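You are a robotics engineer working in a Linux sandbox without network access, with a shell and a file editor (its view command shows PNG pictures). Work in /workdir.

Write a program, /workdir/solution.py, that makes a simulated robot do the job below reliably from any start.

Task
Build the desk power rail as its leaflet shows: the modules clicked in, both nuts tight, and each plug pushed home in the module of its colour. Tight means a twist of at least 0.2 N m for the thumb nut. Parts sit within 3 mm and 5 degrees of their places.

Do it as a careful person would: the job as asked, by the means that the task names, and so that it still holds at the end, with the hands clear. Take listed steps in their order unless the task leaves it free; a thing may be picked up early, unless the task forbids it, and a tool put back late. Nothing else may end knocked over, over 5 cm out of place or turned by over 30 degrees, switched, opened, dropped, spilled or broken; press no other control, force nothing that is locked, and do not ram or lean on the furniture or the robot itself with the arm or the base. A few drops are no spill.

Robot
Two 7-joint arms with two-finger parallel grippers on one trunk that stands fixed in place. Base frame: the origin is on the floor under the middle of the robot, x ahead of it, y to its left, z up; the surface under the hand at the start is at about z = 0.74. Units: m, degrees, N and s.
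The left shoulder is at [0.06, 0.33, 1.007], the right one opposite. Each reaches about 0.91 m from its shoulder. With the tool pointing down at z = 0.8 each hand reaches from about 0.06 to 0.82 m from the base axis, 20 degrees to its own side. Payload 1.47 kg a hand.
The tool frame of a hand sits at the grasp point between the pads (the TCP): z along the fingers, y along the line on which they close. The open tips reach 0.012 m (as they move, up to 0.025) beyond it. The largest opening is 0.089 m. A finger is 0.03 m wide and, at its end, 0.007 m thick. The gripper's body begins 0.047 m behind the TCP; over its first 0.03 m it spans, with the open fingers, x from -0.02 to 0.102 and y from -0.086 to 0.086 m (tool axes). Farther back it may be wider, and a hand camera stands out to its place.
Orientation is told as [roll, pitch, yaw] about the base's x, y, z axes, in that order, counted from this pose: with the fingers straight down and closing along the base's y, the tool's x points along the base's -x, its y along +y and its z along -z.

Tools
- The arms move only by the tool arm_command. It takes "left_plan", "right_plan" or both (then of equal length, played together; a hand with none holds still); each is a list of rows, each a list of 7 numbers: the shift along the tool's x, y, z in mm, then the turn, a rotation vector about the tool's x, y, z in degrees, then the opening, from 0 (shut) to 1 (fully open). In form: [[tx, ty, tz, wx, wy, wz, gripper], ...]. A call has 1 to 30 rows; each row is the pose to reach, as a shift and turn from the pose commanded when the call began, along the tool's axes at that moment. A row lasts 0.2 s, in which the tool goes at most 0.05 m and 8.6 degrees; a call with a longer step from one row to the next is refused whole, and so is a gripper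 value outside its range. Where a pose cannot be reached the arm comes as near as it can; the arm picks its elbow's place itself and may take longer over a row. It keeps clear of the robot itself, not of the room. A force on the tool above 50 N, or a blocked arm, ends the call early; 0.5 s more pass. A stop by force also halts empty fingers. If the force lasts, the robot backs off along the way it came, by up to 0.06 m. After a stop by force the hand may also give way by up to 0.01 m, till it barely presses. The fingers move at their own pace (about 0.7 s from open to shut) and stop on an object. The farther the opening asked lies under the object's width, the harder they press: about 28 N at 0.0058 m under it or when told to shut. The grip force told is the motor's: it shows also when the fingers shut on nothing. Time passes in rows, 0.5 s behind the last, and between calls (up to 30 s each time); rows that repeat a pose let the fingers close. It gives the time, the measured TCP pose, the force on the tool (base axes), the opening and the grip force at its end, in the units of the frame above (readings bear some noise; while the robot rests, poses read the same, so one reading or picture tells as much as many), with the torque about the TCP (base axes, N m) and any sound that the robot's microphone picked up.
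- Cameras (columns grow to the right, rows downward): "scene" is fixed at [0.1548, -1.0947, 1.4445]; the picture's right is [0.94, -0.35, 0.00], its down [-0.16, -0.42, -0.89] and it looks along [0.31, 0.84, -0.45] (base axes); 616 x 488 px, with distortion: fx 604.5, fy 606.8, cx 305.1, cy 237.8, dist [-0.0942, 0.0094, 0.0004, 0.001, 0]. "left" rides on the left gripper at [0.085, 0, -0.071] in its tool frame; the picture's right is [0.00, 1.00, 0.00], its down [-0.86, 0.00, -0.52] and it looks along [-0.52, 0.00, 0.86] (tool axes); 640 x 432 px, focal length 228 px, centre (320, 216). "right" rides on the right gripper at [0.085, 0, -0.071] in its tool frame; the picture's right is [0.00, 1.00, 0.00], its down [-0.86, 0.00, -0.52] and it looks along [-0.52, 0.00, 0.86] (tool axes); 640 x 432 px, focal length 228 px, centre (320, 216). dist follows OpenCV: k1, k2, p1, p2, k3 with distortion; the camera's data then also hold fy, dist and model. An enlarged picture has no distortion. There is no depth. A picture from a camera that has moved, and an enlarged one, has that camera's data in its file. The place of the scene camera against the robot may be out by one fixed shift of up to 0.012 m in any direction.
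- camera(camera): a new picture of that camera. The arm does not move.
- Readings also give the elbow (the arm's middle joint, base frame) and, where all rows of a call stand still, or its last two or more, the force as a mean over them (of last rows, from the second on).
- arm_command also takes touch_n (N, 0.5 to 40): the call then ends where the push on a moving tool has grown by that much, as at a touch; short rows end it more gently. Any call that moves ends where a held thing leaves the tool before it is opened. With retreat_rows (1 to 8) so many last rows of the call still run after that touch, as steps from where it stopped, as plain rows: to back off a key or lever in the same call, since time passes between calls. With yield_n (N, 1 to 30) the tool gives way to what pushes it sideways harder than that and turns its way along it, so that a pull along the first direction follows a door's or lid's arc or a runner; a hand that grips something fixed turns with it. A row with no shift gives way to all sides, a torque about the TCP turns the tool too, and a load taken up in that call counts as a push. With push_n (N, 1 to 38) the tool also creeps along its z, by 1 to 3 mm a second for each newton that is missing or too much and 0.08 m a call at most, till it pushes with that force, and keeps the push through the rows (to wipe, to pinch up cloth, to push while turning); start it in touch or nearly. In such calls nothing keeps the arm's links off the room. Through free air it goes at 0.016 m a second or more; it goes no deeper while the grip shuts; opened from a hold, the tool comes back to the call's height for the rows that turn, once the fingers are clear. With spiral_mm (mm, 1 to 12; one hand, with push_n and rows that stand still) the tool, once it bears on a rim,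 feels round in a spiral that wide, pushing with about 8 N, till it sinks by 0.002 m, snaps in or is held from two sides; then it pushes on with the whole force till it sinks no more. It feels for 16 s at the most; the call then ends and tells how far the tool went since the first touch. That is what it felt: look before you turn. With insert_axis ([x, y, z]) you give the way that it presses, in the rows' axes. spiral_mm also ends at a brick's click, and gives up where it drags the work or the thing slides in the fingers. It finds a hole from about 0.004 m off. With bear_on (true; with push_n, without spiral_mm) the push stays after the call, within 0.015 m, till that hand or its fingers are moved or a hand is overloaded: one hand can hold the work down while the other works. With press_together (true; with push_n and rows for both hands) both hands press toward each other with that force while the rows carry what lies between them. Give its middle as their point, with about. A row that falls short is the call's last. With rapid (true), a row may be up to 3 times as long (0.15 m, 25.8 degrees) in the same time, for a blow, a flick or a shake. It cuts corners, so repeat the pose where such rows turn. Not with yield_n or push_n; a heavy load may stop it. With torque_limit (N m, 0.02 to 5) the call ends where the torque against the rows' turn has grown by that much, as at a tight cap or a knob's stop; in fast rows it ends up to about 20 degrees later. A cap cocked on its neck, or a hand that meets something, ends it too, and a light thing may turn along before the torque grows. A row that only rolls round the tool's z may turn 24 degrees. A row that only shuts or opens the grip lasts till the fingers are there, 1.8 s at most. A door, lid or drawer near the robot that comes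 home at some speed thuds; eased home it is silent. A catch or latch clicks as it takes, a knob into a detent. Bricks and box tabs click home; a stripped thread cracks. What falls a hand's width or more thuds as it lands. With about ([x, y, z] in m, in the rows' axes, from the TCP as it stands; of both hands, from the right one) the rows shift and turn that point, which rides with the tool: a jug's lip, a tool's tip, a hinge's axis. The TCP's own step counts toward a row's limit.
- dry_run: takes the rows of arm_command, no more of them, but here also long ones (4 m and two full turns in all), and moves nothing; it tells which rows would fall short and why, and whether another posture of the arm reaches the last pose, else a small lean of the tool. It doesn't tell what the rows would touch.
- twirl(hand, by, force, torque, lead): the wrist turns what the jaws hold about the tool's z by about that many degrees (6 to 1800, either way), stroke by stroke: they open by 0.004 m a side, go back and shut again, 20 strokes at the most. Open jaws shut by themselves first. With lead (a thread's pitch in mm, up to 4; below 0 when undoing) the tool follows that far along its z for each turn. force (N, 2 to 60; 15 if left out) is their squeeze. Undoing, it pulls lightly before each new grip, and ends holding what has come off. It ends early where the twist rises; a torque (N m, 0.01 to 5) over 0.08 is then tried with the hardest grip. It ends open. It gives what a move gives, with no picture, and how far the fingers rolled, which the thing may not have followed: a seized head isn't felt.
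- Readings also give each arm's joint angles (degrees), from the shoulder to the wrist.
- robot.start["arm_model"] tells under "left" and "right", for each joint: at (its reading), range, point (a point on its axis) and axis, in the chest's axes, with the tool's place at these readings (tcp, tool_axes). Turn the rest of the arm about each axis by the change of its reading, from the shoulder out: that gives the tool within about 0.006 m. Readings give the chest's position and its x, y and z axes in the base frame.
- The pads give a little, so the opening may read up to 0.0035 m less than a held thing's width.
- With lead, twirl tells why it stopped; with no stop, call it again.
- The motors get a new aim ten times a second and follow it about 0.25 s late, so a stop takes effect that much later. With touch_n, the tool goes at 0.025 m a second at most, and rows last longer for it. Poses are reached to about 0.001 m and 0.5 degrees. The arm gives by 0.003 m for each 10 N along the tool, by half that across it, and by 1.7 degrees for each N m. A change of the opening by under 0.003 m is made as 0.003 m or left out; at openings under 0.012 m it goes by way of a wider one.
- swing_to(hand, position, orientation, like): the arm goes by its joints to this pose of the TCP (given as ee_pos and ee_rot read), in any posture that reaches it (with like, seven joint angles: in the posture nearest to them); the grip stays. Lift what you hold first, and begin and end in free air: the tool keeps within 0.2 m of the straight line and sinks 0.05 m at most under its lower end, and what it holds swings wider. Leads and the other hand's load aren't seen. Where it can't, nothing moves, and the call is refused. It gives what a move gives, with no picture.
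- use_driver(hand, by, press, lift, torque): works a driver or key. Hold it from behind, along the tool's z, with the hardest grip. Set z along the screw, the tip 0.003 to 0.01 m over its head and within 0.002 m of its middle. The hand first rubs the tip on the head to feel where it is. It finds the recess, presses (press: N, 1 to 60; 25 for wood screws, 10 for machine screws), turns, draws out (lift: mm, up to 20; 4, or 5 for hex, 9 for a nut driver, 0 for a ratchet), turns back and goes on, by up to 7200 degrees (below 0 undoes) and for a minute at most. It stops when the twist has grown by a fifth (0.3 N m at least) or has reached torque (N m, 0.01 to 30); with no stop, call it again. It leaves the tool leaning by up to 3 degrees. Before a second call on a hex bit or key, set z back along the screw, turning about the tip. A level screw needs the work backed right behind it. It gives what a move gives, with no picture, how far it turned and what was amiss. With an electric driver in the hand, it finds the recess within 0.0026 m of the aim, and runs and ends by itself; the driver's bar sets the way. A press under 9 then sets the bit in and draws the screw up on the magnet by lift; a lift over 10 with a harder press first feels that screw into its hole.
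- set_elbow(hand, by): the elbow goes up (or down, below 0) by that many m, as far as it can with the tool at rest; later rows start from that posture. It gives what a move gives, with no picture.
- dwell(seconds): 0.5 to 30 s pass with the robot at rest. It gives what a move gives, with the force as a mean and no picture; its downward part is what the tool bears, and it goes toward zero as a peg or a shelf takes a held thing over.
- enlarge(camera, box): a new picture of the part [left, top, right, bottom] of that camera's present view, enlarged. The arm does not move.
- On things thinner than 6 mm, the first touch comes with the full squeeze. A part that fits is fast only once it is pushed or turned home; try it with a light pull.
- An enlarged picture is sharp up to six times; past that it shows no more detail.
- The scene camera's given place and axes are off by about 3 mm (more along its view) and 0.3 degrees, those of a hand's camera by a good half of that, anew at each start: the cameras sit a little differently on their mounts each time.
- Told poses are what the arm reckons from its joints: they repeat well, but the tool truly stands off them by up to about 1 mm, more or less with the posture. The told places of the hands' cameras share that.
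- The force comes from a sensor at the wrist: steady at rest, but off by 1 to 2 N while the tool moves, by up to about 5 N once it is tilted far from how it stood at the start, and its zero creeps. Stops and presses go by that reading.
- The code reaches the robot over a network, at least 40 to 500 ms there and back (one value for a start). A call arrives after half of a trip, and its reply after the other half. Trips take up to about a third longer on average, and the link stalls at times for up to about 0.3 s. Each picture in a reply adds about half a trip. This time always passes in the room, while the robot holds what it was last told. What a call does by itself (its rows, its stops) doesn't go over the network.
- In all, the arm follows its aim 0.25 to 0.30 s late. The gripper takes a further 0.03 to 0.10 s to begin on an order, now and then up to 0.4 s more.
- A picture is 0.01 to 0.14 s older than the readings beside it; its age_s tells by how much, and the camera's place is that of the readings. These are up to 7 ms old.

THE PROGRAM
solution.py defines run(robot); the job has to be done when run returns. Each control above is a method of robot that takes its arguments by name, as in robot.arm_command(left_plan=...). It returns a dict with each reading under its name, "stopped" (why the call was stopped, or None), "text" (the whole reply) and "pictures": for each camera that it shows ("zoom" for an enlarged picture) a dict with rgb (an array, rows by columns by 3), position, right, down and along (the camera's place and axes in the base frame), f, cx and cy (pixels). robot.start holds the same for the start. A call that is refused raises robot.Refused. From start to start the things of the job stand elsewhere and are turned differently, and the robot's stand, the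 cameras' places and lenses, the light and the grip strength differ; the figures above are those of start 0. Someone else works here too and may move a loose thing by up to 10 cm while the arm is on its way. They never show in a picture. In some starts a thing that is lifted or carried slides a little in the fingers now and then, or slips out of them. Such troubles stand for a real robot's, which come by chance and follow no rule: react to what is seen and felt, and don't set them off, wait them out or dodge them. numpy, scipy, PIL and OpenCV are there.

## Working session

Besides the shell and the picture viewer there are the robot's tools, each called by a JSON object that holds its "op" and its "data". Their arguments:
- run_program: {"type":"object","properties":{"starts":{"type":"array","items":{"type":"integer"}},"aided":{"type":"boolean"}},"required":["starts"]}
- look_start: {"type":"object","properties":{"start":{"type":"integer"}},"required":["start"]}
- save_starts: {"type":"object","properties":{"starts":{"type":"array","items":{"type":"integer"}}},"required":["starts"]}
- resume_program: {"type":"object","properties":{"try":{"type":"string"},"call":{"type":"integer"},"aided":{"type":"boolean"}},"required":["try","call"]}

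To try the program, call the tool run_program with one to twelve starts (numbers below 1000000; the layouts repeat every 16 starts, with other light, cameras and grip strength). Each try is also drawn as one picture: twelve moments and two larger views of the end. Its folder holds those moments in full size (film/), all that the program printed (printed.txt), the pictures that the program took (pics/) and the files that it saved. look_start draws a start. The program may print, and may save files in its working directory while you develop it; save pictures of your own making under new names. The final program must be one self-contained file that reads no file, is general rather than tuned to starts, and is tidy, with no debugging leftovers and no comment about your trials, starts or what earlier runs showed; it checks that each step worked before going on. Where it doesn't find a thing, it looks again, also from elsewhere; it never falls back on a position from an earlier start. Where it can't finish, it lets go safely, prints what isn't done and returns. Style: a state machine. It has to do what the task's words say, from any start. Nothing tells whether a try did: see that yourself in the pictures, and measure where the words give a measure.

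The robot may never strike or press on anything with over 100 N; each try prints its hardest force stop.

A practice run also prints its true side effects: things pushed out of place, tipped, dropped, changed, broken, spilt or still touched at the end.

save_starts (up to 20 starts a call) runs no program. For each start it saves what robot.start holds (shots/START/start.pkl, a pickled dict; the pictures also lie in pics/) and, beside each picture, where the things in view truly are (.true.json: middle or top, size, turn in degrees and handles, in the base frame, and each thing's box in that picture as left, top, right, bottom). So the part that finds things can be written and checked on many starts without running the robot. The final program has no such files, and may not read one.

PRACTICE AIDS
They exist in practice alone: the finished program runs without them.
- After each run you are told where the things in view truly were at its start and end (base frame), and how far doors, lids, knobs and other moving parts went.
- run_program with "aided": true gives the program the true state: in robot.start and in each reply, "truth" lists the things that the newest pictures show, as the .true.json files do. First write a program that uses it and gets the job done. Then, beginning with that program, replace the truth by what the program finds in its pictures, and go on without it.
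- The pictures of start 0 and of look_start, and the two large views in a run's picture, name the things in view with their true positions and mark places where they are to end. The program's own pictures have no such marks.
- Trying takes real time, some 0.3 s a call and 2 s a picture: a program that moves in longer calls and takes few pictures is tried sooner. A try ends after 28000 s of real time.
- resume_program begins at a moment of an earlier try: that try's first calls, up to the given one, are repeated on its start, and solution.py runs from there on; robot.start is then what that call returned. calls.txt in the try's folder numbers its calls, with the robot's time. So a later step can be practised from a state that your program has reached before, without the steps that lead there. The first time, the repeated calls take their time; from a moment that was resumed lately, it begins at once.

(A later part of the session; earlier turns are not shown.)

```bash
cd /workdir && cat src/i_plan.py
```

```text
# ------------------------------------------------------ planning grasps and moves

PAD_WIDTH, HOVER, MARGINS = 32.6 * MM, 45 * MM, (14 * MM, 7 * MM)
LEAN_RANGE, DROP_ANGLE = (-35, 64), 15

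# For each kind of part: the axes along which the fingers may close as it goes in, how far the hand may
# lean then, and the heights (mm) above its seat at which it is lined up, under which its lowest point has
# found the way in, and under which it is home.
Fitting = collections.namedtuple("Fitting", "axes lean entry inside home")
FITTINGS = {"module": Fitting("y", 16, 32, 10.5, 1.8), "block": Fitting("xy", 21, 42, 6, 5),
            "fascia": Fitting("y", 11, 29, 2.2, 2.2), "nut": Fitting("xy", 26, 17, 8.5, 1.8),
            "plug": Fitting("xy", 61, 21, -1.5, 2.2)}

# `hold` is the tool's pose in the part's frame, `goal` the pose that the part is to be given.
Move = collections.namedtuple("Move", "part arm hold width opening goal final")


def hand_boxes(gap, opening=None):
    return np.concatenate([finger_boxes(gap, opening), HAND_BOXES])


def tilts(poses):
    return np.degrees(np.arccos(np.clip(-poses[..., 2, 2], -1, 1)))


def raised(poses, height):
    return np.array([shifted(T, height * way_out(T)) for T in poses])


@functools.cache
def holds(shape):
    """For each line along which the fingers can close: its name, the width, tool poses and their costs."""
    if shape is NUT:
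        lines = [("x", turn(Z, yaw), 25.2 * MM, box(0, 1, (5, 15))) for yaw in range(0, 180, 30)]
    elif shape is FASCIA:
        lines = [("y", turn(Z, 90), 52 * MM, box(0, 50, (0, 11)))]
        lines += [("one bar", turn(Z, 90), 5.6 * MM, box((y, y), 50, (0, 11))) for y in (-23.2, 23.2)]
    else:
        size = shape.bounds[1] - shape.bounds[0]
        lines = []
        for axis, name in enumerate("xy" if shape.rounding or shape is SWITCH else "xyz"):
            wide = np.array([b for b in shape.boxes if axis == 2 or b[1, axis] - b[0, axis] > size[axis] - 1.5 * MM])
            face = np.array([wide[:, 0].min(axis=0), wide[:, 1].max(axis=0)])
            lines.append((name, np.roll(np.eye(3), -axis, axis=1), size[axis], np.roll(face, -axis, axis=1)))
    groups = []
    for name, axes, width, face in lines:
        centre, size = axes @ face.mean(axis=0), face[1] - face[0]
        points = np.array(list(itertools.product([0], *[np.linspace(-0.47, 0.47, 14)] * 2))) * size @ axes.T
        shifts = np.array(list(itertools.product(np.arange(-10.5, 11, 1.75), [0], np.arange(-14, 12, 1.5)))) * MM
        poses, costs = [], []
        for side, spin in itertools.product((1, -1), range(0, 360, 5)):
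            closing, approach = side * axes[:, 0], turn(axes[:, 0], spin) @ -axes[:, 2]
            R = np.column_stack([np.cross(closing, approach), closing, approach])
            local = points @ R - shifts[:, None]
            cover = ((np.abs(local[..., 0]) < PAD_WIDTH / 2) & (local[..., 2] < 0)).mean(axis=1)
            keep = cover > (0.32 if shape is NUT else 0.2)
            poses += [pose(centre + R @ (shift - tip_depth(width) * Z), R) for shift in shifts[keep]]
            costs += list(1.5 * np.maximum(0.7 - cover[keep], 0) + np.abs(shifts[keep] / MM) @ [0.02, 0, 0.004])
        groups.append((name, width, np.array(poses), np.array(costs)))
    return groups


def best_of_each_turn(poses, costs):
    """Indices of the cheapest pose for each rotation, the cheapest first."""
    order = np.argsort(costs)
    keys = np.round(poses[order, :3, :3].reshape(len(order), 9), 3) + 0.0
    return order[np.sort(np.unique(keys, axis=0, return_index=True)[1])]


def tightness(gaps):
    """The cost of passing close to things; infinite where the hand would touch."""
    return np.where(gaps > 1.2 * MM, 0.8 * (1 - np.minimum(gaps / (4.5 * MM), 1)), np.inf)


class Planner:
    """Chooses grasps, resting places, viewpoints and routes that are clear and in reach."""

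    def __init__(self, bench, arms):
        self.bench, self.arms = bench, arms
        self.chance, self.whim = np.random.default_rng(0), 0.0

    def vary(self, count):
        """Noise on costs, so that a retry is not the same try again."""
        return self.whim * self.chance.random(count)

    @staticmethod
    def strain(arm, poses, height=HOVER):
        """The cost of an arm's posture at these poses and above them; infinite out of reach or by the other arm."""
        slack = arm.chain.solve(np.concatenate([poses, raised(poses, height)]))[1].reshape(2, -1).min(axis=0)
        parked = np.linspace(arm.chain.shoulder, arm.home[:3, 3], 6)[:, :2] * [1, -1]
        hand = np.array([poses[:, :2, 3] - back * poses[:, :2, 2] for back in (0, 0.25)])
        elbow_room = np.linalg.norm(hand[:, :, None] - parked, axis=-1).min(axis=(0, 2))
        slack = np.minimum(slack, (elbow_room - 0.17) / (4 * MM))
        return np.where(slack > 5, np.maximum(30 - slack, 0) / 30, np.inf)

    def grasps(self, part, margin):
        """The clear grasps of a part where it lies, in groups as `holds` gives them."""
        room = self.bench.room(part)
        for name, width, poses, costs in holds(part.shape):
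            tools = part.pose @ poses
            tips = tools[:, 2, 3] + tip_depth(width) * tools[:, 2, 2] - np.abs(tools[:, 2, 0]) * (PAD_WIDTH / 2 - 2 * MM)
            keep = (tilts(tools) < 62) & (np.abs(tools[:, 2, 1]) < 0.78) & (tips > part.shape.lowest(part.pose))
            if keep.any():
                tools = tools[keep]
                cost = costs[keep] + tightness(room.clearance(hand_boxes(width, width + margin), tools, 5 * MM))
                cost += 0.012 * tilts(tools) + np.abs(tools[:, 2, 1]) + self.vary(len(cost))
                if np.isfinite(cost).any():
                    yield name, width, poses[keep][np.isfinite(cost)], cost[np.isfinite(cost)]

    def seats(self, part):
        """The poses in which a part counts as being in its place."""
        step = 30 if part.kind == "nut" else 360 if part.label or part.kind == "plug" else 180
        return [self.bench.seat(part) @ pose(R=turn(Z, yaw)) for yaw in range(0, 360, step)]

    def direct(self, part, grasps, margin):
        """The best move that takes a part straight to its seat, or None."""
        fitting, room, options = FITTINGS[part.kind], self.bench.room(part), []
        for (name, width, poses, costs), seat in itertools.product(grasps, self.seats(part)):
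            keep = tilts(seat @ poses) < fitting.lean
            if name in fitting.axes and keep.any():
                tools = seat @ poses[keep]
                cost = costs[keep] + tightness(room.clearance(hand_boxes(width, width + 8 * MM), tools, 5 * MM))
                cost += 0.05 * tilts(tools) - 0.15 * tools[:, :3, 0] @ seat[:3, 0] * (part.kind == "module")
                options += [(cost[i], poses[keep][i], width, seat) for i in best_of_each_turn(tools, cost) if np.isfinite(cost[i])]
        options = sorted(options, key=first)[:150]
        if not options:
            return None
        costs, poses, widths, seats = map(np.array, zip(*options))
        totals = np.array([costs + self.strain(arm, part.pose @ poses) + 1.5 * self.strain(arm, seats @ poses)
                           + 0.3 * (arm.sign * part.pose[1, 3] < 0) for arm in self.arms])
        a, i = np.unravel_index(totals.argmin(), totals.shape)
        if np.isfinite(totals[a, i]):
            return Move(part, self.arms[a], poses[i], widths[i], widths[i] + margin, seats[i], True)

    def lean_to_seat(self, part, T):
        """How far the hand would lean to seat a part that it took up in this pose; 180 degrees if it could not."""
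        actual, part.pose = part.pose, T
        move = self.direct(part, self.grasps(part, MARGINS[0]), MARGINS[0])
        part.pose = actual
        return tilts(move.goal @ move.hold) if move else 180

    @staticmethod
    def set_downs(part, width, poses):
        """For each face that these grasps can bring down: the hand's leans and their costs."""
        closing = poses[0, :3, 1]
        across = Z if abs(closing[2]) < 0.5 else X
        hand = np.vstack([corners(b) for b in hand_boxes(width)])
        for up in (turn(closing, spin) @ across for spin in (0, 90, 180, 270)):
            rise = abs(up[2]) if part.kind == "block" else up[2]
            if part.kind == "plug" and abs(rise) > 0.5 or part.kind == "fascia" and rise < 0.5:
                continue
            wanted = np.degrees(np.arctan2(poses[:, :3, 0] @ up, -poses[:, :3, 2] @ up))
            for slant in (0,) if part.kind == "fascia" else (0, 0.5 * DROP_ANGLE, DROP_ANGLE):
                leans = wanted - slant * np.sign(wanted)
                tool_up = np.column_stack([np.sin(np.radians(leans)), 0 * leans, -np.cos(np.radians(leans))])
                part_up = np.einsum("njk,nk->nj", poses[:, :3, :3], tool_up)
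                gaps = (tool_up @ hand.T).min(axis=1) + (poses[:, :3, 3] * part_up).sum(axis=1) \
                    - (part_up @ part.shape.hull.T).min(axis=1)
                costs = 10 * (1 - rise) + 0.5 * abs(up[1]) + 0.012 * np.abs(leans) + 0.025 * slant + tightness(gaps)
                yield leans, np.where((leans > LEAN_RANGE[0]) & (leans < LEAN_RANGE[1]), costs, np.inf)

    def resting_place(self, part, arm, hold, width, lean, start):
        """A free pose on the table for the part in this hold, where an arm that reaches its seat can take it."""
        bench, seat = self.bench, self.bench.seat(part)
        room, level = bench.room(part), bench.rail[2, 3] + TABLE * MM
        spots = apply(bench.rail, np.array(list(itertools.product(range(-300, 301, 50), (-145, -205), [TABLE]))) * MM)
        others = Room(bench.known(part) + [(BOARD, bench.rail)])
        spots = spots[others.distances(spots).min(axis=1) > 55 * MM]
        above = np.array([pose(p + 0.03 * Z, hand_down(180)) for p in (seat[:3, 3] + 0.03 * Z, *spots)])
        strains = np.array([self.strain(other, above) for other in self.arms])
        onward = (strains[:, :1] + strains[:, 1:]).min(axis=0) + 2 * np.linalg.norm(spots - seat[:3, 3], axis=1)
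        goals = np.array([part.shape.resting(hand_down(yaw, lean) @ hold[:3, :3].T, spot, level)
                          for spot in spots for yaw in range(0, 360, 30)]).reshape(-1, 4, 4)
        tools = goals @ hold
        costs = np.repeat(onward, 12) + 2 * np.linalg.norm(tools[:, :3, 3] - start[:3, 3], axis=1) + self.vary(len(tools))
        costs += 0.1 * (1 - tools[:, :3, 1] @ start[:3, 1]) + np.where(others.clearance(part.shape.solids, goals) > 12 * MM, 0, np.inf)
        costs += 3 * tightness(others.clearance(hand_boxes(width, width + 12 * MM), tools) / 3)
        costs += np.where(room.clearance(HAND_BOXES, tools) > 4 * MM, 0, np.inf)
        keep = np.isfinite(costs)
        if keep.any():
            costs[keep] += 1.5 * self.strain(arm, tools[keep])
            best = [i for i in best_of_each_turn(goals, costs) if np.isfinite(costs[i])]
            if part.kind == "plug":
                best.sort(key=lambda i: costs[i] + 0.05 * self.lean_to_seat(part, goals[i]))
            return goals[best[0]] if best else None

    def transfer(self, part, grasps, margin):
        """The best move that sets a part down on the table, as nearly upright as can be, or None."""
        options = []
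        for _, width, poses, costs in grasps:
            for leans, extra in self.set_downs(part, width, poses):
                options += [(costs[i] + extra[i], poses[i], width, leans[i])
                            for i in best_of_each_turn(poses, costs + extra) if np.isfinite(extra[i])]
        if not options:
            return None
        costs, poses, widths, leans = map(np.array, zip(*sorted(options, key=first)[:600]))
        totals = np.array([costs + self.strain(arm, part.pose @ poses) + 0.3 * (arm.sign * part.pose[1, 3] < 0) for arm in self.arms])
        for a, i in list(zip(*np.unravel_index(np.argsort(totals, axis=None), totals.shape)))[:8]:
            if np.isfinite(totals[a, i]):
                goal = self.resting_place(part, self.arms[a], poses[i], widths[i], leans[i], part.pose @ poses[i])
                if goal is not None:
                    return Move(part, self.arms[a], poses[i], widths[i], widths[i] + margin, goal, False)

    def next_move(self, part, may_seat=True):
        """A move that brings the part to its seat or nearer to being seated, or None."""
        for margin in MARGINS:
            grasps = list(self.grasps(part, margin))
            move = may_seat and self.direct(part, grasps, margin) or self.transfer(part, grasps, margin)
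            if move:
                return move

    def put_away(self, move):
        """A place on the table for a part that is already in the hand, or None."""
        part, start = move.part, move.arm.tool
        ways = [(costs[0], leans[0]) for leans, costs in self.set_downs(part, move.width, move.hold[None])]
        for cost, lean in sorted(ways)[:3]:
            goal = self.resting_place(part, move.arm, move.hold, move.width, lean if np.isfinite(cost) else 0, start)
            if goal is not None:
                return move._replace(goal=goal, final=False)

    def viewpoints(self, place, baseline=0.16):
        """An arm and two poses of its tool from which the camera sees the place."""
        options = []
        jitter = 0.08 * (self.vary(3) - self.whim / 2)
        for yaw, lean, back, height in itertools.product((180, 135, -135, 90, -90), (0, 15, 30, 45),
                                                         (-0.08, -0.04, 0, 0.05, 0.1, 0.15), (0.2, 0.27)):
            R = hand_down(yaw, lean)
            eyes = place + jitter + np.array([[-back, side * baseline / 2, height] for side in (-1, 1)])
            local = (place - eyes) @ R @ NOMINAL_MOUNT[:3, :3]
            if (np.abs(local[:, :2] / local[:, 2:] - [0, -0.3]) < [0.8, 0.36]).all():
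                cost = abs(yaw % 360 - 180) / 90 + abs(lean - 15) / 45 + 8 * abs(back) + 30 * height
                options.append((cost, [pose(eye - R @ NOMINAL_MOUNT[:3, 3], R) for eye in eyes]))
        costs, pairs = map(np.array, zip(*options))
        tools = pairs.reshape(-1, 4, 4)
        blocked = np.where(self.bench.room().clearance(hand_boxes(FULL_GAP), tools) > 14 * MM, 0, np.inf)
        totals = np.array([costs + (self.strain(arm, tools, 0) + blocked).reshape(-1, 2).sum(axis=1)
                           + 0.3 * (arm.sign * place[1] < 0) for arm in self.arms])
        a, i = np.unravel_index(totals.argmin(), totals.shape)
        if not np.isfinite(totals[a, i]):
            raise Setback("no view of the place is in reach")
        return self.arms[a], sorted(pairs[i], key=lambda T: apart(T, self.arms[a].aim)[0])

    def upright(self, tips, gap, yaws, present):
        """An arm, the present one if it can, and a pose of its tool with the finger tips straight down at a place."""
        tools = np.array([pose(tips + tip_depth(gap) * Z, hand_down(heading(self.bench.rail) + yaw)) for yaw in yaws])
        costs = tightness(self.bench.room().clearance(hand_boxes(gap), raised(tools, 3 * MM), 5 * MM))
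        costs += [apart(T, present.aim)[1] / 500 for T in tools]
        totals = np.array([costs + self.strain(arm, tools) + 0.5 * (arm is not present) for arm in self.arms])
        a, i = np.unravel_index(totals.argmin(), totals.shape)
        if not np.isfinite(totals[a, i]):
            raise Setback("there is no room for the fingers")
        return self.arms[a], tools[i]

    def route(self, arm, goal, load=None):
        """Rows that go up, across and down to the goal, no higher than it takes to be clear."""
        room = self.bench.room(*([load.part] if load else [])) if self.bench.rail is not None else None
        start, step, best = arm.aim, 25 * MM if load else ROW_SHIFT, (-np.inf, None)
        for lift in np.array([0, 12, 25, 40, 60, 85, 120, 160]) * MM:
            top = min(start[2, 3], goal[2, 3]) + lift
            up, over = (shifted(T, max(top - T[2, 3], 0) * Z) for T in (start, goal))
            for wind in (0, -1, 1):
                across = np.array([up, *arm.path(over, up, 15 * MM, wind)])
                if room and (room.clearance(hand_boxes(*sorted([arm.gap, arm.opening])), across).min() < 12 * MM or
                             load and room.clearance(load.part.shape.solids, across @ inverse(load.hold)).min() < 12 * MM):
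                    continue
                rows = [T for a, b, w in ((start, up, 0), (up, over, wind), (over, goal, 0))
                        if w or apart(a, b)[0] > 0.5 * MM or apart(a, b)[1] > 0.3 for T in arm.path(b, a, step, w)] or [goal]
                slack = arm.follows(rows)
                best = max(best, (slack, rows), key=first)
                if slack > 4:
                    return rows
        if best[0] > -20:
            return best[1]
```

```bash
cd /workdir && cat src/c_arm.py src/f_kit.py
```

```text
# ---------------------------------------------------------- arms and cameras

FULL_GAP = 88.8 * MM
ROW_SHIFT, ROW_TURN = 40 * MM, 8.0
GIVE_PER_NEWTON, SPREAD_PER_NEWTON = 0.65 * MM, 0.25 * MM
NOMINAL_MOUNT = pose([0.085, 0, -0.071], np.array([Y, -unit([0.8563, 0, 0.5165]), unit([-0.5165, 0, 0.8563])]).T)


class Setback(Exception):
    """A step did not work out; the state machine looks again and retries."""


class Dropped(Setback):
    """The part has left the fingers."""


class OutOfReach(Setback):
    """The arm fell short of a pose."""


class Picture:
    """A pinhole picture with the pose of its camera and of the hand that took it."""

    def __init__(self, shot, camera, tool, gap, balance=(0.0, 0.0)):
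        self.rgb, self.balance = shot["rgb"], np.asarray(balance)
        self.f, self.centre = shot["f"], np.array([shot["cx"], shot["cy"]])
        self.camera, self.tool, self.gap, self.fingers = camera, tool, gap, finger_shape(gap)
        self.size = np.array(self.rgb.shape[1::-1])
        self.field = EdgeField(self)

    @property
    def eye(self):
        return self.camera[:3, 3]

    def project(self, points):
        local = (np.asarray(points) - self.eye) @ self.camera[:3, :3]
        return self.centre + self.f * local[..., :2] / np.maximum(local[..., 2:], 1e-3) - 0.5

    def rays(self, pixels):
        flat = (np.asarray(pixels) + 0.5 - self.centre) / self.f
        return np.concatenate([flat, np.ones_like(flat[..., :1])], axis=-1) @ self.camera[:3, :3].T

    def at_height(self, pixels, z):
        rays = self.rays(pixels)
        return self.eye + rays * (z - self.eye[2]) / rays[..., 2:]


class Link:
    """The robot's calls, keeping the newest readings and whether a snap has been heard."""

    def __init__(self, robot):
        self.robot, self.readings, self.snapped = robot, robot.start, False

    def __call__(self, name, **arguments):
        try:
            reply = getattr(self.robot, name)(**arguments)
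        except self.robot.Refused as refusal:
            raise Setback(f"{name} was refused: {refusal}") from refusal
        if "left_ee_pos" in reply:
            self.readings = reply
        self.snapped |= any(line.startswith("heard") and "snap" in line for line in reply["text"].splitlines())
        return reply


class Arm:
    """One arm with its gripper and camera."""

    def __init__(self, link, side):
        self.link, self.side = link, side
        self.sign = 1 if side == "left" else -1
        start = link.readings
        chest = pose(start["chest position"], np.array(start["chest axes"]).T)
        self.chain = Kinematics(start["arm_model"][side], chest)
        self.aim, self.opening = self.tool, FULL_GAP
        self.holding, self.arrivals, self.zero = False, 0, np.zeros(3)
        self.home = pose([0.36, self.sign * 0.42, 1.0], hand_down(180))
        self.mount, self.told_mounts, self.balance = NOMINAL_MOUNT, [], np.zeros(2)

    def read(self, name):
        return self.link.readings[f"{self.side}_{name}"]

    @property
    def tool(self):
        R = Rotation.from_euler("xyz", self.read("ee_rot"), degrees=True).as_matrix()
        return pose(self.read("ee_pos"), R @ FINGERS_DOWN)

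    @property
    def joints(self):
        return np.radians(self.read("joint angles"))

    @property
    def gap(self):
        return self.read("finger_gap")

    @property
    def force(self):
        return np.array(self.read("contact_force")) - self.zero

    @property
    def awry(self):
        """Whether the arm has drifted far from its elbow-up posture."""
        q, slack = self.chain.solve([self.aim])
        return slack[0] > 0 and np.degrees(np.abs(q[0] - self.joints))[[2, 4]].max() > 60

    def play(self, poses, **options):
        """Run through the poses, a row each; tells whether a touch or a search ended the call."""
        while poses:
            start, local = self.aim, [inverse(self.aim) @ T for T in poses[:30]]
            wide = [i for i, T in enumerate(local) if i and np.linalg.norm(rotvec(T[:3, :3])) > 165]
            rows = [[*map(float, T[:3, 3] / MM), *map(float, rotvec(T[:3, :3])), float(self.opening / FULL_GAP)]
                    for T in local[:min(wide, default=30)]]
            reply = self.link("arm_command", **{f"{self.side}_plan": rows}, **options)
            self.aim, poses, stop = poses[len(rows) - 1], poses[len(rows):], reply["stopped"] or ""
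            short = "out of reach" in reply["text"]
            if "on the row's line" in stop:
                way = unit((self.aim - start)[:3, 3])
                self.aim = shifted(self.aim, way * (way @ (self.tool - self.aim)[:3, 3]))
            elif stop or short:
                self.aim, self.arrivals = self.tool, 0
            if "left the tool" in stop and self.holding:
                raise Dropped("the part slipped from the fingers")
            if stop and not options and "left the tool" not in stop or "passed its limit" in stop:
                raise Setback(stop)
            if short:
                raise OutOfReach("a pose was out of reach")
            if stop:
                return True
        return False

    def path(self, goal, start=None, step=ROW_SHIFT, wind=0):
        """Rows on a straight line that start and end gently; `wind` adds whole turns."""
        start = self.aim if start is None else start
        tilts = [align(-Z, T[:3, 2]) for T in (start, goal)]
        yaw = rotvec(tilts[1].T @ goal[:3, :3] @ start[:3, :3].T @ tilts[0])[2] + 360 * wind
        leans = [rotvec(t) for t in tilts]
        shift = goal[:3, 3] - start[:3, 3]
        way, sweep = np.linalg.norm(shift) + 1e-9, abs(yaw) + np.linalg.norm(leans[1] - leans[0]) + 1e-9
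        length = max(way / step, sweep / ROW_TURN, 1e-6)
        ease = min(1.0, length * min(3 * MM / way, 1.5 / sweep))
        marks = [0.0]
        while marks[-1] < length - 1e-9:
            left = length - marks[-1]
            marks.append(marks[-1] + (left if left < 1.7 * ease and len(marks) > 1 else
                                      min(1.0, ease + 1.5 * marks[-1], max(ease, 0.55 * left), left)))
        poses = []
        for s in 1 - np.array(marks[-2::-1]) / length:
            lean = Rotation.from_rotvec(leans[0] + s * (leans[1] - leans[0]), degrees=True).as_matrix()
            poses.append(pose(start[:3, 3] + s * shift, lean @ turn(Z, s * yaw) @ tilts[0].T @ start[:3, :3]))
        return poses

    def arrive(self, poses):
        """Play a path through free air; what the readings show of a drift of the aim is averaged in."""
        for _ in range(3):
            self.play(poses)
            shift, twist = apart(self.tool, poses[-1])
            astray = shift > 2 * MM or twist > 1.2
            self.arrivals = 1 if astray else self.arrivals + 1
            self.aim = blend(self.aim, self.tool, max(1 / self.arrivals, 0.15))
            if not astray:
                break
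            poses = self.path(poses[-1])
        self.zero = self.zero + self.force

    def line(self, goal):
        self.arrive(self.path(goal))

    def withdraw(self, shift):
        """Move off by a shift, or by as much of it as is in reach."""
        with contextlib.suppress(OutOfReach):
            self.line(shifted(self.aim, shift))

    def feel(self, shift, force=4):
        """Shift the tool slowly until it touches something; tells whether it did."""
        return self.play(self.path(shifted(self.aim, shift), step=5 * MM), touch_n=force)

    def bear(self, rows, force):
        """Press straight down with this force, while going through rows that may lead to the side."""
        self.play(rows, push_n=force, insert_axis=(self.aim[:3, :3].T @ -Z).tolist())
        depth = self.tool[2, 3] - self.force[2] * GIVE_PER_NEWTON
        self.aim, self.arrivals = pose([*self.aim[:2, 3], depth], self.aim[:3, :3]), 0

    def sidestep(self, shift):
        return [shifted(self.aim, share * shift) for share in (0.4, 0.7, 0.9, 1, 1)]

    def push(self, force, aside=0.0):
        """Press down, making up for the arm's outward give under load and easing off what presses sideways."""
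        load = self.force * (self.force[2] > 1)
        inward = unit((self.chain.shoulder - self.aim[:3, 3]) * [1, 1, 0])
        shift = inward * SPREAD_PER_NEWTON * (force - load[2]) + load * [1, 1, 0] * 0.3 * MM
        self.bear(self.sidestep(shift + aside), force)

    def rub(self, radius):
        """Press down lightly and go round in a spiral, out to this radius (mm) and back to the middle."""
        radii = radius * MM * (1 - np.abs(np.linspace(-1, 1, round(10 * radius))))
        self.bear([shifted(self.aim, r * turn(Z, 45 * k) @ X) for k, r in enumerate([*radii[1:], 0])], 8)

    def unload(self):
        """Take back the arm's wind-up after a push."""
        self.bear(self.sidestep((self.tool - self.aim)[:3, 3] * [1, 1, 0]), 2)

    def set_opening(self, gap):
        gap = float(np.clip(gap, 0, FULL_GAP))
        if abs(gap - self.opening) > 1 * MM:
            self.opening = gap
            self.play([self.aim])

    def follows(self, poses):
        """The least slack of the joints along these poses, from the present posture."""
        q, least = self.joints[None], []
        for T in poses[::-3][::-1]:
            q, miss = self.chain.converge(T[None], q, 4, settle=0.02)
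            least.append(self.chain.slack(q)[0] if miss[0] < 2 * MM else -90.0)
        return min(least[len(least) // 4:])

    def swing(self, goal):
        q, _ = self.chain.solve([goal])
        euler = Rotation.from_matrix(goal[:3, :3] @ FINGERS_DOWN).as_euler("xyz", degrees=True)
        reply = self.link("swing_to", hand=self.side, position=goal[:3, 3].tolist(),
                          orientation=euler.tolist(), like=np.degrees(q[0]).tolist())
        self.aim = self.tool if reply["stopped"] else goal

    def twirl(self, degrees, **options):
        """Turn a nut stroke by stroke; tells whether the twist rose to the torque asked for."""
        reply = self.link("twirl", hand=self.side, by=degrees, **options)
        self.aim, self.opening, self.arrivals = self.tool, self.gap, 0
        return "rose to the torque" in reply["text"]

    def wrap(self, shot):
        axes = np.array([shot["right"], shot["down"], shot["along"]]).T
        told = pose(shot["position"], Rotation.from_matrix(axes).as_matrix())
        self.told_mounts.append(inverse(self.tool) @ told)
        mounts = np.array(self.told_mounts)
        mean = pose(mounts[:, :3, 3].mean(axis=0), Rotation.from_matrix(mounts[:, :3, :3]).mean().as_matrix())
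        tool = told @ inverse(mean)
        return Picture(shot, tool @ self.mount, tool, self.gap, self.balance)

    def picture(self, pixel=(320, 216), zoom=1.0):
        """A picture, enlarged round a pixel of the full view."""
        if zoom <= 1:
            return self.wrap(self.link("camera", camera=self.side)["pictures"][self.side])
        half = np.array([320, 216]) / zoom
        middle = np.clip(pixel, half, np.array([640, 432]) - half)
        box = [*map(float, middle - half), *map(float, middle + half)]
        return self.wrap(self.link("enlarge", camera=self.side, box=box)["pictures"]["zoom"])

    def close_up(self, point, span):
        """A picture that shows about `span` metres from top to bottom round the point."""
        local = apply(inverse(self.tool @ self.mount), point)
        zoom = np.clip(432 * local[2] / (228 * span), 1.0, 6.0)
        return self.picture(np.array([320, 216]) + 228 * local[:2] / local[2], zoom)

    def calibrate(self):
        """Find how the camera sits on the hand, from the edges of the open finger tips."""
        pictures = [self.picture((column, 300), 4) for column in (210, 430)]
        for picture in pictures:
            picture.camera = NOMINAL_MOUNT
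        starts = [pose(NOMINAL_MOUNT[:3, 2] * k * MM) for k in (-3, 0, 3)]
        score, T = max((fit(FINGER_TIPS, T, pictures, WIDE + FINE, (5, 5, 5, 0.15, 0.15, 0.15))[::-1] for T in starts), key=first)
        if score > 0.3:
            self.mount = inverse(T) @ NOMINAL_MOUNT
        return score > 0.3


# ------------------------------------------------------ the kit and its bench
# Sizes are in mm. The rail's frame lies on the board under the rail's middle, with x
# leading away from the mains end and y toward the leaflet. A part's frame lies under
# its middle and has the rail's axes once the part is in its place.

RAIL_GUESS = pose([0.55, 0, 0.758], turn(Z, -90))
TABLE, FLOOR, WALL_TOP, STUD_X, STUD_TOP = -18.0, 5.0, 16.0, 181.0, 43.0
MODULE_HEIGHT, BLOCK_HEIGHT, PLATE, HOLDER_TOP, HOLDER_Y = 28.0, 22.0, 3.0, 20.0, 180.0
RIDGES = (-161, -115, -69, -23, 23, 46, 69, 92, 115, 138, 161)

RAIL = Shape(
    boxes=[box(400, (s * 23, s * 26)[::s], (0, 13.4)) for s in (-1, 1)]
    + [box(400, (s * 24.5, s * 26)[::s], (0, 15.8)) for s in (-1, 1)],
    drums=[box((s * STUD_X - 3, s * STUD_X + 3), 6, (FLOOR, STUD_TOP - 1)) for s in (-1, 1)],
    marks=[crosswise([x + s * 1.77 for x in RIDGES for s in (-1, 1)], 21, FLOOR),
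           *(lengthwise(196, y, z) for y, z in ((23, FLOOR), (23, 13.4), (24.5, 15.8), (26, 15.8))),
           *(ring(s * STUD_X, 0, STUD_TOP, 4, 12) for s in (-1, 1))],
    bare=True)

NESTED_RAIL = Shape(
    boxes=[*RAIL.boxes, *(box(420, (s * 26.4, s * 37)[::s], (0, 7.4)) for s in (-1, 1)),
           *(box((s * 200.7, s * 210.2)[::s], 74, (0, 7.4)) for s in (-1, 1))],
    drums=RAIL.drums,
    marks=[RAIL.marks, crosswise([-210.2, -200.7, 200.7, 210.2], 22, 7.4), lengthwise(196, 37, 7.4)],
    bare=True)

FASCIA_ENDS = Shape(
    boxes=[box(400, (s * 20.4, s * 26)[::s], (8, 11)) for s in (-1, 1)]
    + [box(400, (s * 23, s * 26)[::s], (0, 8)) for s in (-1, 1)]
    + [box((s * 162, s * 200)[::s], 52, (8, 11)) for s in (-1, 1)],
    marks=[crosswise([-200, 200], 24, 11, 1.5 * MM), crosswise([-162, 162], 19, 11, 1.5 * MM),
           *(ring(s * STUD_X, 0, 11, 8) for s in (-1, 1))],
    bare=True)

FASCIA = Shape(
    boxes=FASCIA_ENDS.boxes,
    marks=[lengthwise(198, 26, 11), lengthwise(198, 26, 0), lengthwise(160, 20.4, 11), FASCIA_ENDS.marks],
    bare=True)

BLOCK = Shape([box(33.5, 44.5, (2.2, BLOCK_HEIGHT)), box(30, 41, (0, 2.2))], marks=[ring(0, 0, z, 7.6) for z in (0, BLOCK_HEIGHT)])
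NUT = Shape(drums=[box(25.2, 25.2, (5, 15)), box(14, 14, (0, 5))], marks=[ring(0, 0, z, 6.5) for z in (0, 15)])


def module(width, marks=(), extra=()):
    return Shape([box(width - 0.8, 44.8, (0.1, 21.6)), box(width, 39.3, (9.3, MODULE_HEIGHT)), *extra], marks=marks)


def port(x, y):
    return module(22.2, [frame(x, y, MODULE_HEIGHT)])


def plug(x, y, height, rounding, pin):
    return Shape([box(x, y, (0, height)), pin], rounding=rounding * MM)


SOCKET = module(44.9, [ring(0, 0, MODULE_HEIGHT, 34.6, 40), *(ring(0, y, MODULE_HEIGHT, 5.4, 10) for y in (-9.5, 9.5))])
SWITCH = module(44.9, extra=[box(15.4, 25.4, (MODULE_HEIGHT, 31.6))])
CHARGER = Shape([box(24, 35.9, (0, 34.1))], [box(4, (y - 2, y + 2), (-16, 0)) for y in (-9.5, 9.5)], rounding=3.3 * MM)

# Each colour's line from glare to shade, as log ratios of red to green and green to blue against a neutral grey.
COLOURS = {"red": ((0.5, 0), (1.2, 0.1), (1.5, 0.5)), "orange": ((0.47, 0.34), (0.59, 0.7), (0.71, 1.5), (0.7, 2.4)),
           "yellow": ((0.12, 0.55), (0.18, 0.9), (0.2, 2.4)), "gold": ((-0.01, 0.25), (0.06, 0.55), (0.31, 1.15), (0.33, 2.4)),
           "green": ((-0.28, 0.27), (-1.2, 0.95)), "blue": ((-0.12, -0.34), (-0.3, -0.52), (-1.1, -0.8)),
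           "purple": ((0.19, -0.32), (0.3, -0.55), (0.8, -0.9))}
WOOD_LIKE = ("orange", "yellow", "gold")


class Part:
    """One loose thing of the kit: what it is, where it belongs and where it was last seen."""

    def __init__(self, name, kind, colour, shape, x, z, label=None, stand=None):
        self.name, self.kind, self.colour, self.shape = name, kind, colour, shape
        self.seat = pose(np.array([x, 0, z]) * MM)
        self.label, self.stand, self.looks = label, stand, (shape, colour)
        self.pose = self.last_seen = None
        self.sure_of_way = self.delivered = self.fast = self.placed = False

    @property
    def middle(self):
        return apply(self.pose, self.shape.middle)

    def forget(self):
        if self.pose is not None:
            self.last_seen, self.pose = self.middle, None


def leaflet_parts():
    """The parts in the order of the leaflet's steps."""
    top = FLOOR + MODULE_HEIGHT
    plate = FLOOR + BLOCK_HEIGHT + PLATE
    return [
        Part("switch module", "module", "black", SWITCH, -138, FLOOR),
        Part("first white socket module", "module", "white", SOCKET, -92, FLOOR),
        Part("second white socket module", "module", "white", SOCKET, -46, FLOOR),
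        Part("red socket module", "module", "red", SOCKET, 0, FLOOR, label="middle"),
        Part("blank module", "module", "white", module(22.2), 34.5, FLOOR),
        Part("usb module", "module", "orange", port(5.8, 13.3), 57.5, FLOOR, label="end"),
        Part("phone module", "module", "yellow", port(7.8, 10.4), 80.5, FLOOR, label="end"),
        Part("network module", "module", "blue", port(9.2, 12.9), 103.5, FLOOR, label="end"),
        Part("audio module", "module", "green", module(22.2, [ring(0, 0, MODULE_HEIGHT, 4, 10)]), 126.5, FLOOR, label="end"),
        Part("video module", "module", "purple", port(5.8, 15.3), 149.5, FLOOR, label="end"),
        Part("first end block", "block", "grey", BLOCK, -STUD_X, FLOOR),
        Part("second end block", "block", "grey", BLOCK, STUD_X, FLOOR),
        Part("fascia", "fascia", "grey", FASCIA, 0, plate - 11),
        Part("first thumb nut", "nut", "gold", NUT, -STUD_X, plate),
        Part("second thumb nut", "nut", "gold", NUT, STUD_X, plate),
        Part("red charger", "plug", "red", CHARGER, 0, top, stand=-300),
        Part("usb stick", "plug", "orange", plug(8.9, 17.6, 27.3, 2.5, box(4.5, 12, (-10, 0))), 57.5, top, stand=-240),
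        Part("network tester", "plug", "blue", plug(13.3, 15.4, 29.1, 1.9, box(8, 11.6, (-12, 0))), 103.5, top, stand=-185),
        Part("video stick", "plug", "purple", plug(11.5, 25.5, 40.6, 2.7, box(4.5, 14, (-8.5, 0))), 149.5, top, stand=-130),
    ]


BOARD = Shape([box((-386, 390), (-76, 243), (-60, 0))], bare=True)
HOLDER = Shape([box((-325, -110), (155, 205), (0, HOLDER_TOP))])
CHANNEL = Shape([*NESTED_RAIL.boxes, box(400, 46, (0, FLOOR))], RAIL.drums, bare=True)
CLOTH = Shape([box((-800, -412), (-140, 235), (-60, TABLE + 4))], bare=True)
FURNITURE = Shape([box((-800, 540), (-335, 258), (-80, TABLE)), box((560, 900), (-230, 300), (-80, 130))], bare=True)
LEAFLET = Shape([box(1400, (0, 420), (-40, 0))], bare=True)
LEAFLET_FOOT = pose(np.array([0, 256, TABLE]) * MM, turn(X, 60))
SEARCH_AREA = box((-560, 545), (-320, 256), 2000)


def tip_depth(gap):
    """How far the finger tips reach beyond the TCP at this opening."""
    return np.sqrt(0.055 ** 2 - (0.035465 - (FULL_GAP - gap) / 2) ** 2) - 0.030039


def finger_boxes(gap, opening=None):
    """Pad, finger and two links on each side, over all gaps from `gap` up to `opening`."""
    opening = gap if opening is None else opening
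    inner, outer, tip, back = gap / MM / 2, opening / MM / 2, tip_depth(gap) / MM - 1, tip_depth(opening) / MM - 1
    sizes = [(32.6, 0, 6.5, -38, 0), (17, 6, 12, -42, -7.5), (26, 0, 30, -70, -42), (26, 30, 48, -90, -53)]
    return np.array([box(x, (s * (inner + y0), s * (outer + y1))[::s], (back + z0, tip + z1))
                     for x, y0, y1, z0, z1 in sizes for s in (-1, 1)])


HAND_BOXES = np.array([box((-23, 29), 104, (-85, -47)), box(76, 104, (-160, -85)), box((-58, -30), 38, (-124, -82)),
                       box((73, 109), 50, (-102, -66)), box((30, 85), 30, (-130, -90)), box(100, 100, (-280, -160))])


def finger_shape(gap):
    return Shape([*finger_boxes(gap), box((-23, 29), 104, (-70, -47))], bare=True)


FINGER_TIPS = Shape([box(1, 1, (-60, -59))], bare=True, marks=[
    stroke(np.array(a) * [MM, s * MM, MM], np.array(b) * [MM, s * MM, MM], spacing * MM) for s in (-1, 1)
    for a, b, spacing in (((16.3, 50.8, -2), (16.3, 50.8, 8), 0.5), ((15.3, 47.2, 10.6), (15.3, 49.8, 10.6), 0.15),
                          ((-11, 44.4, 11), (11, 44.4, 11), 1.0), ((-15, 44.4, -8), (-15, 44.4, 7), 0.8))])
```

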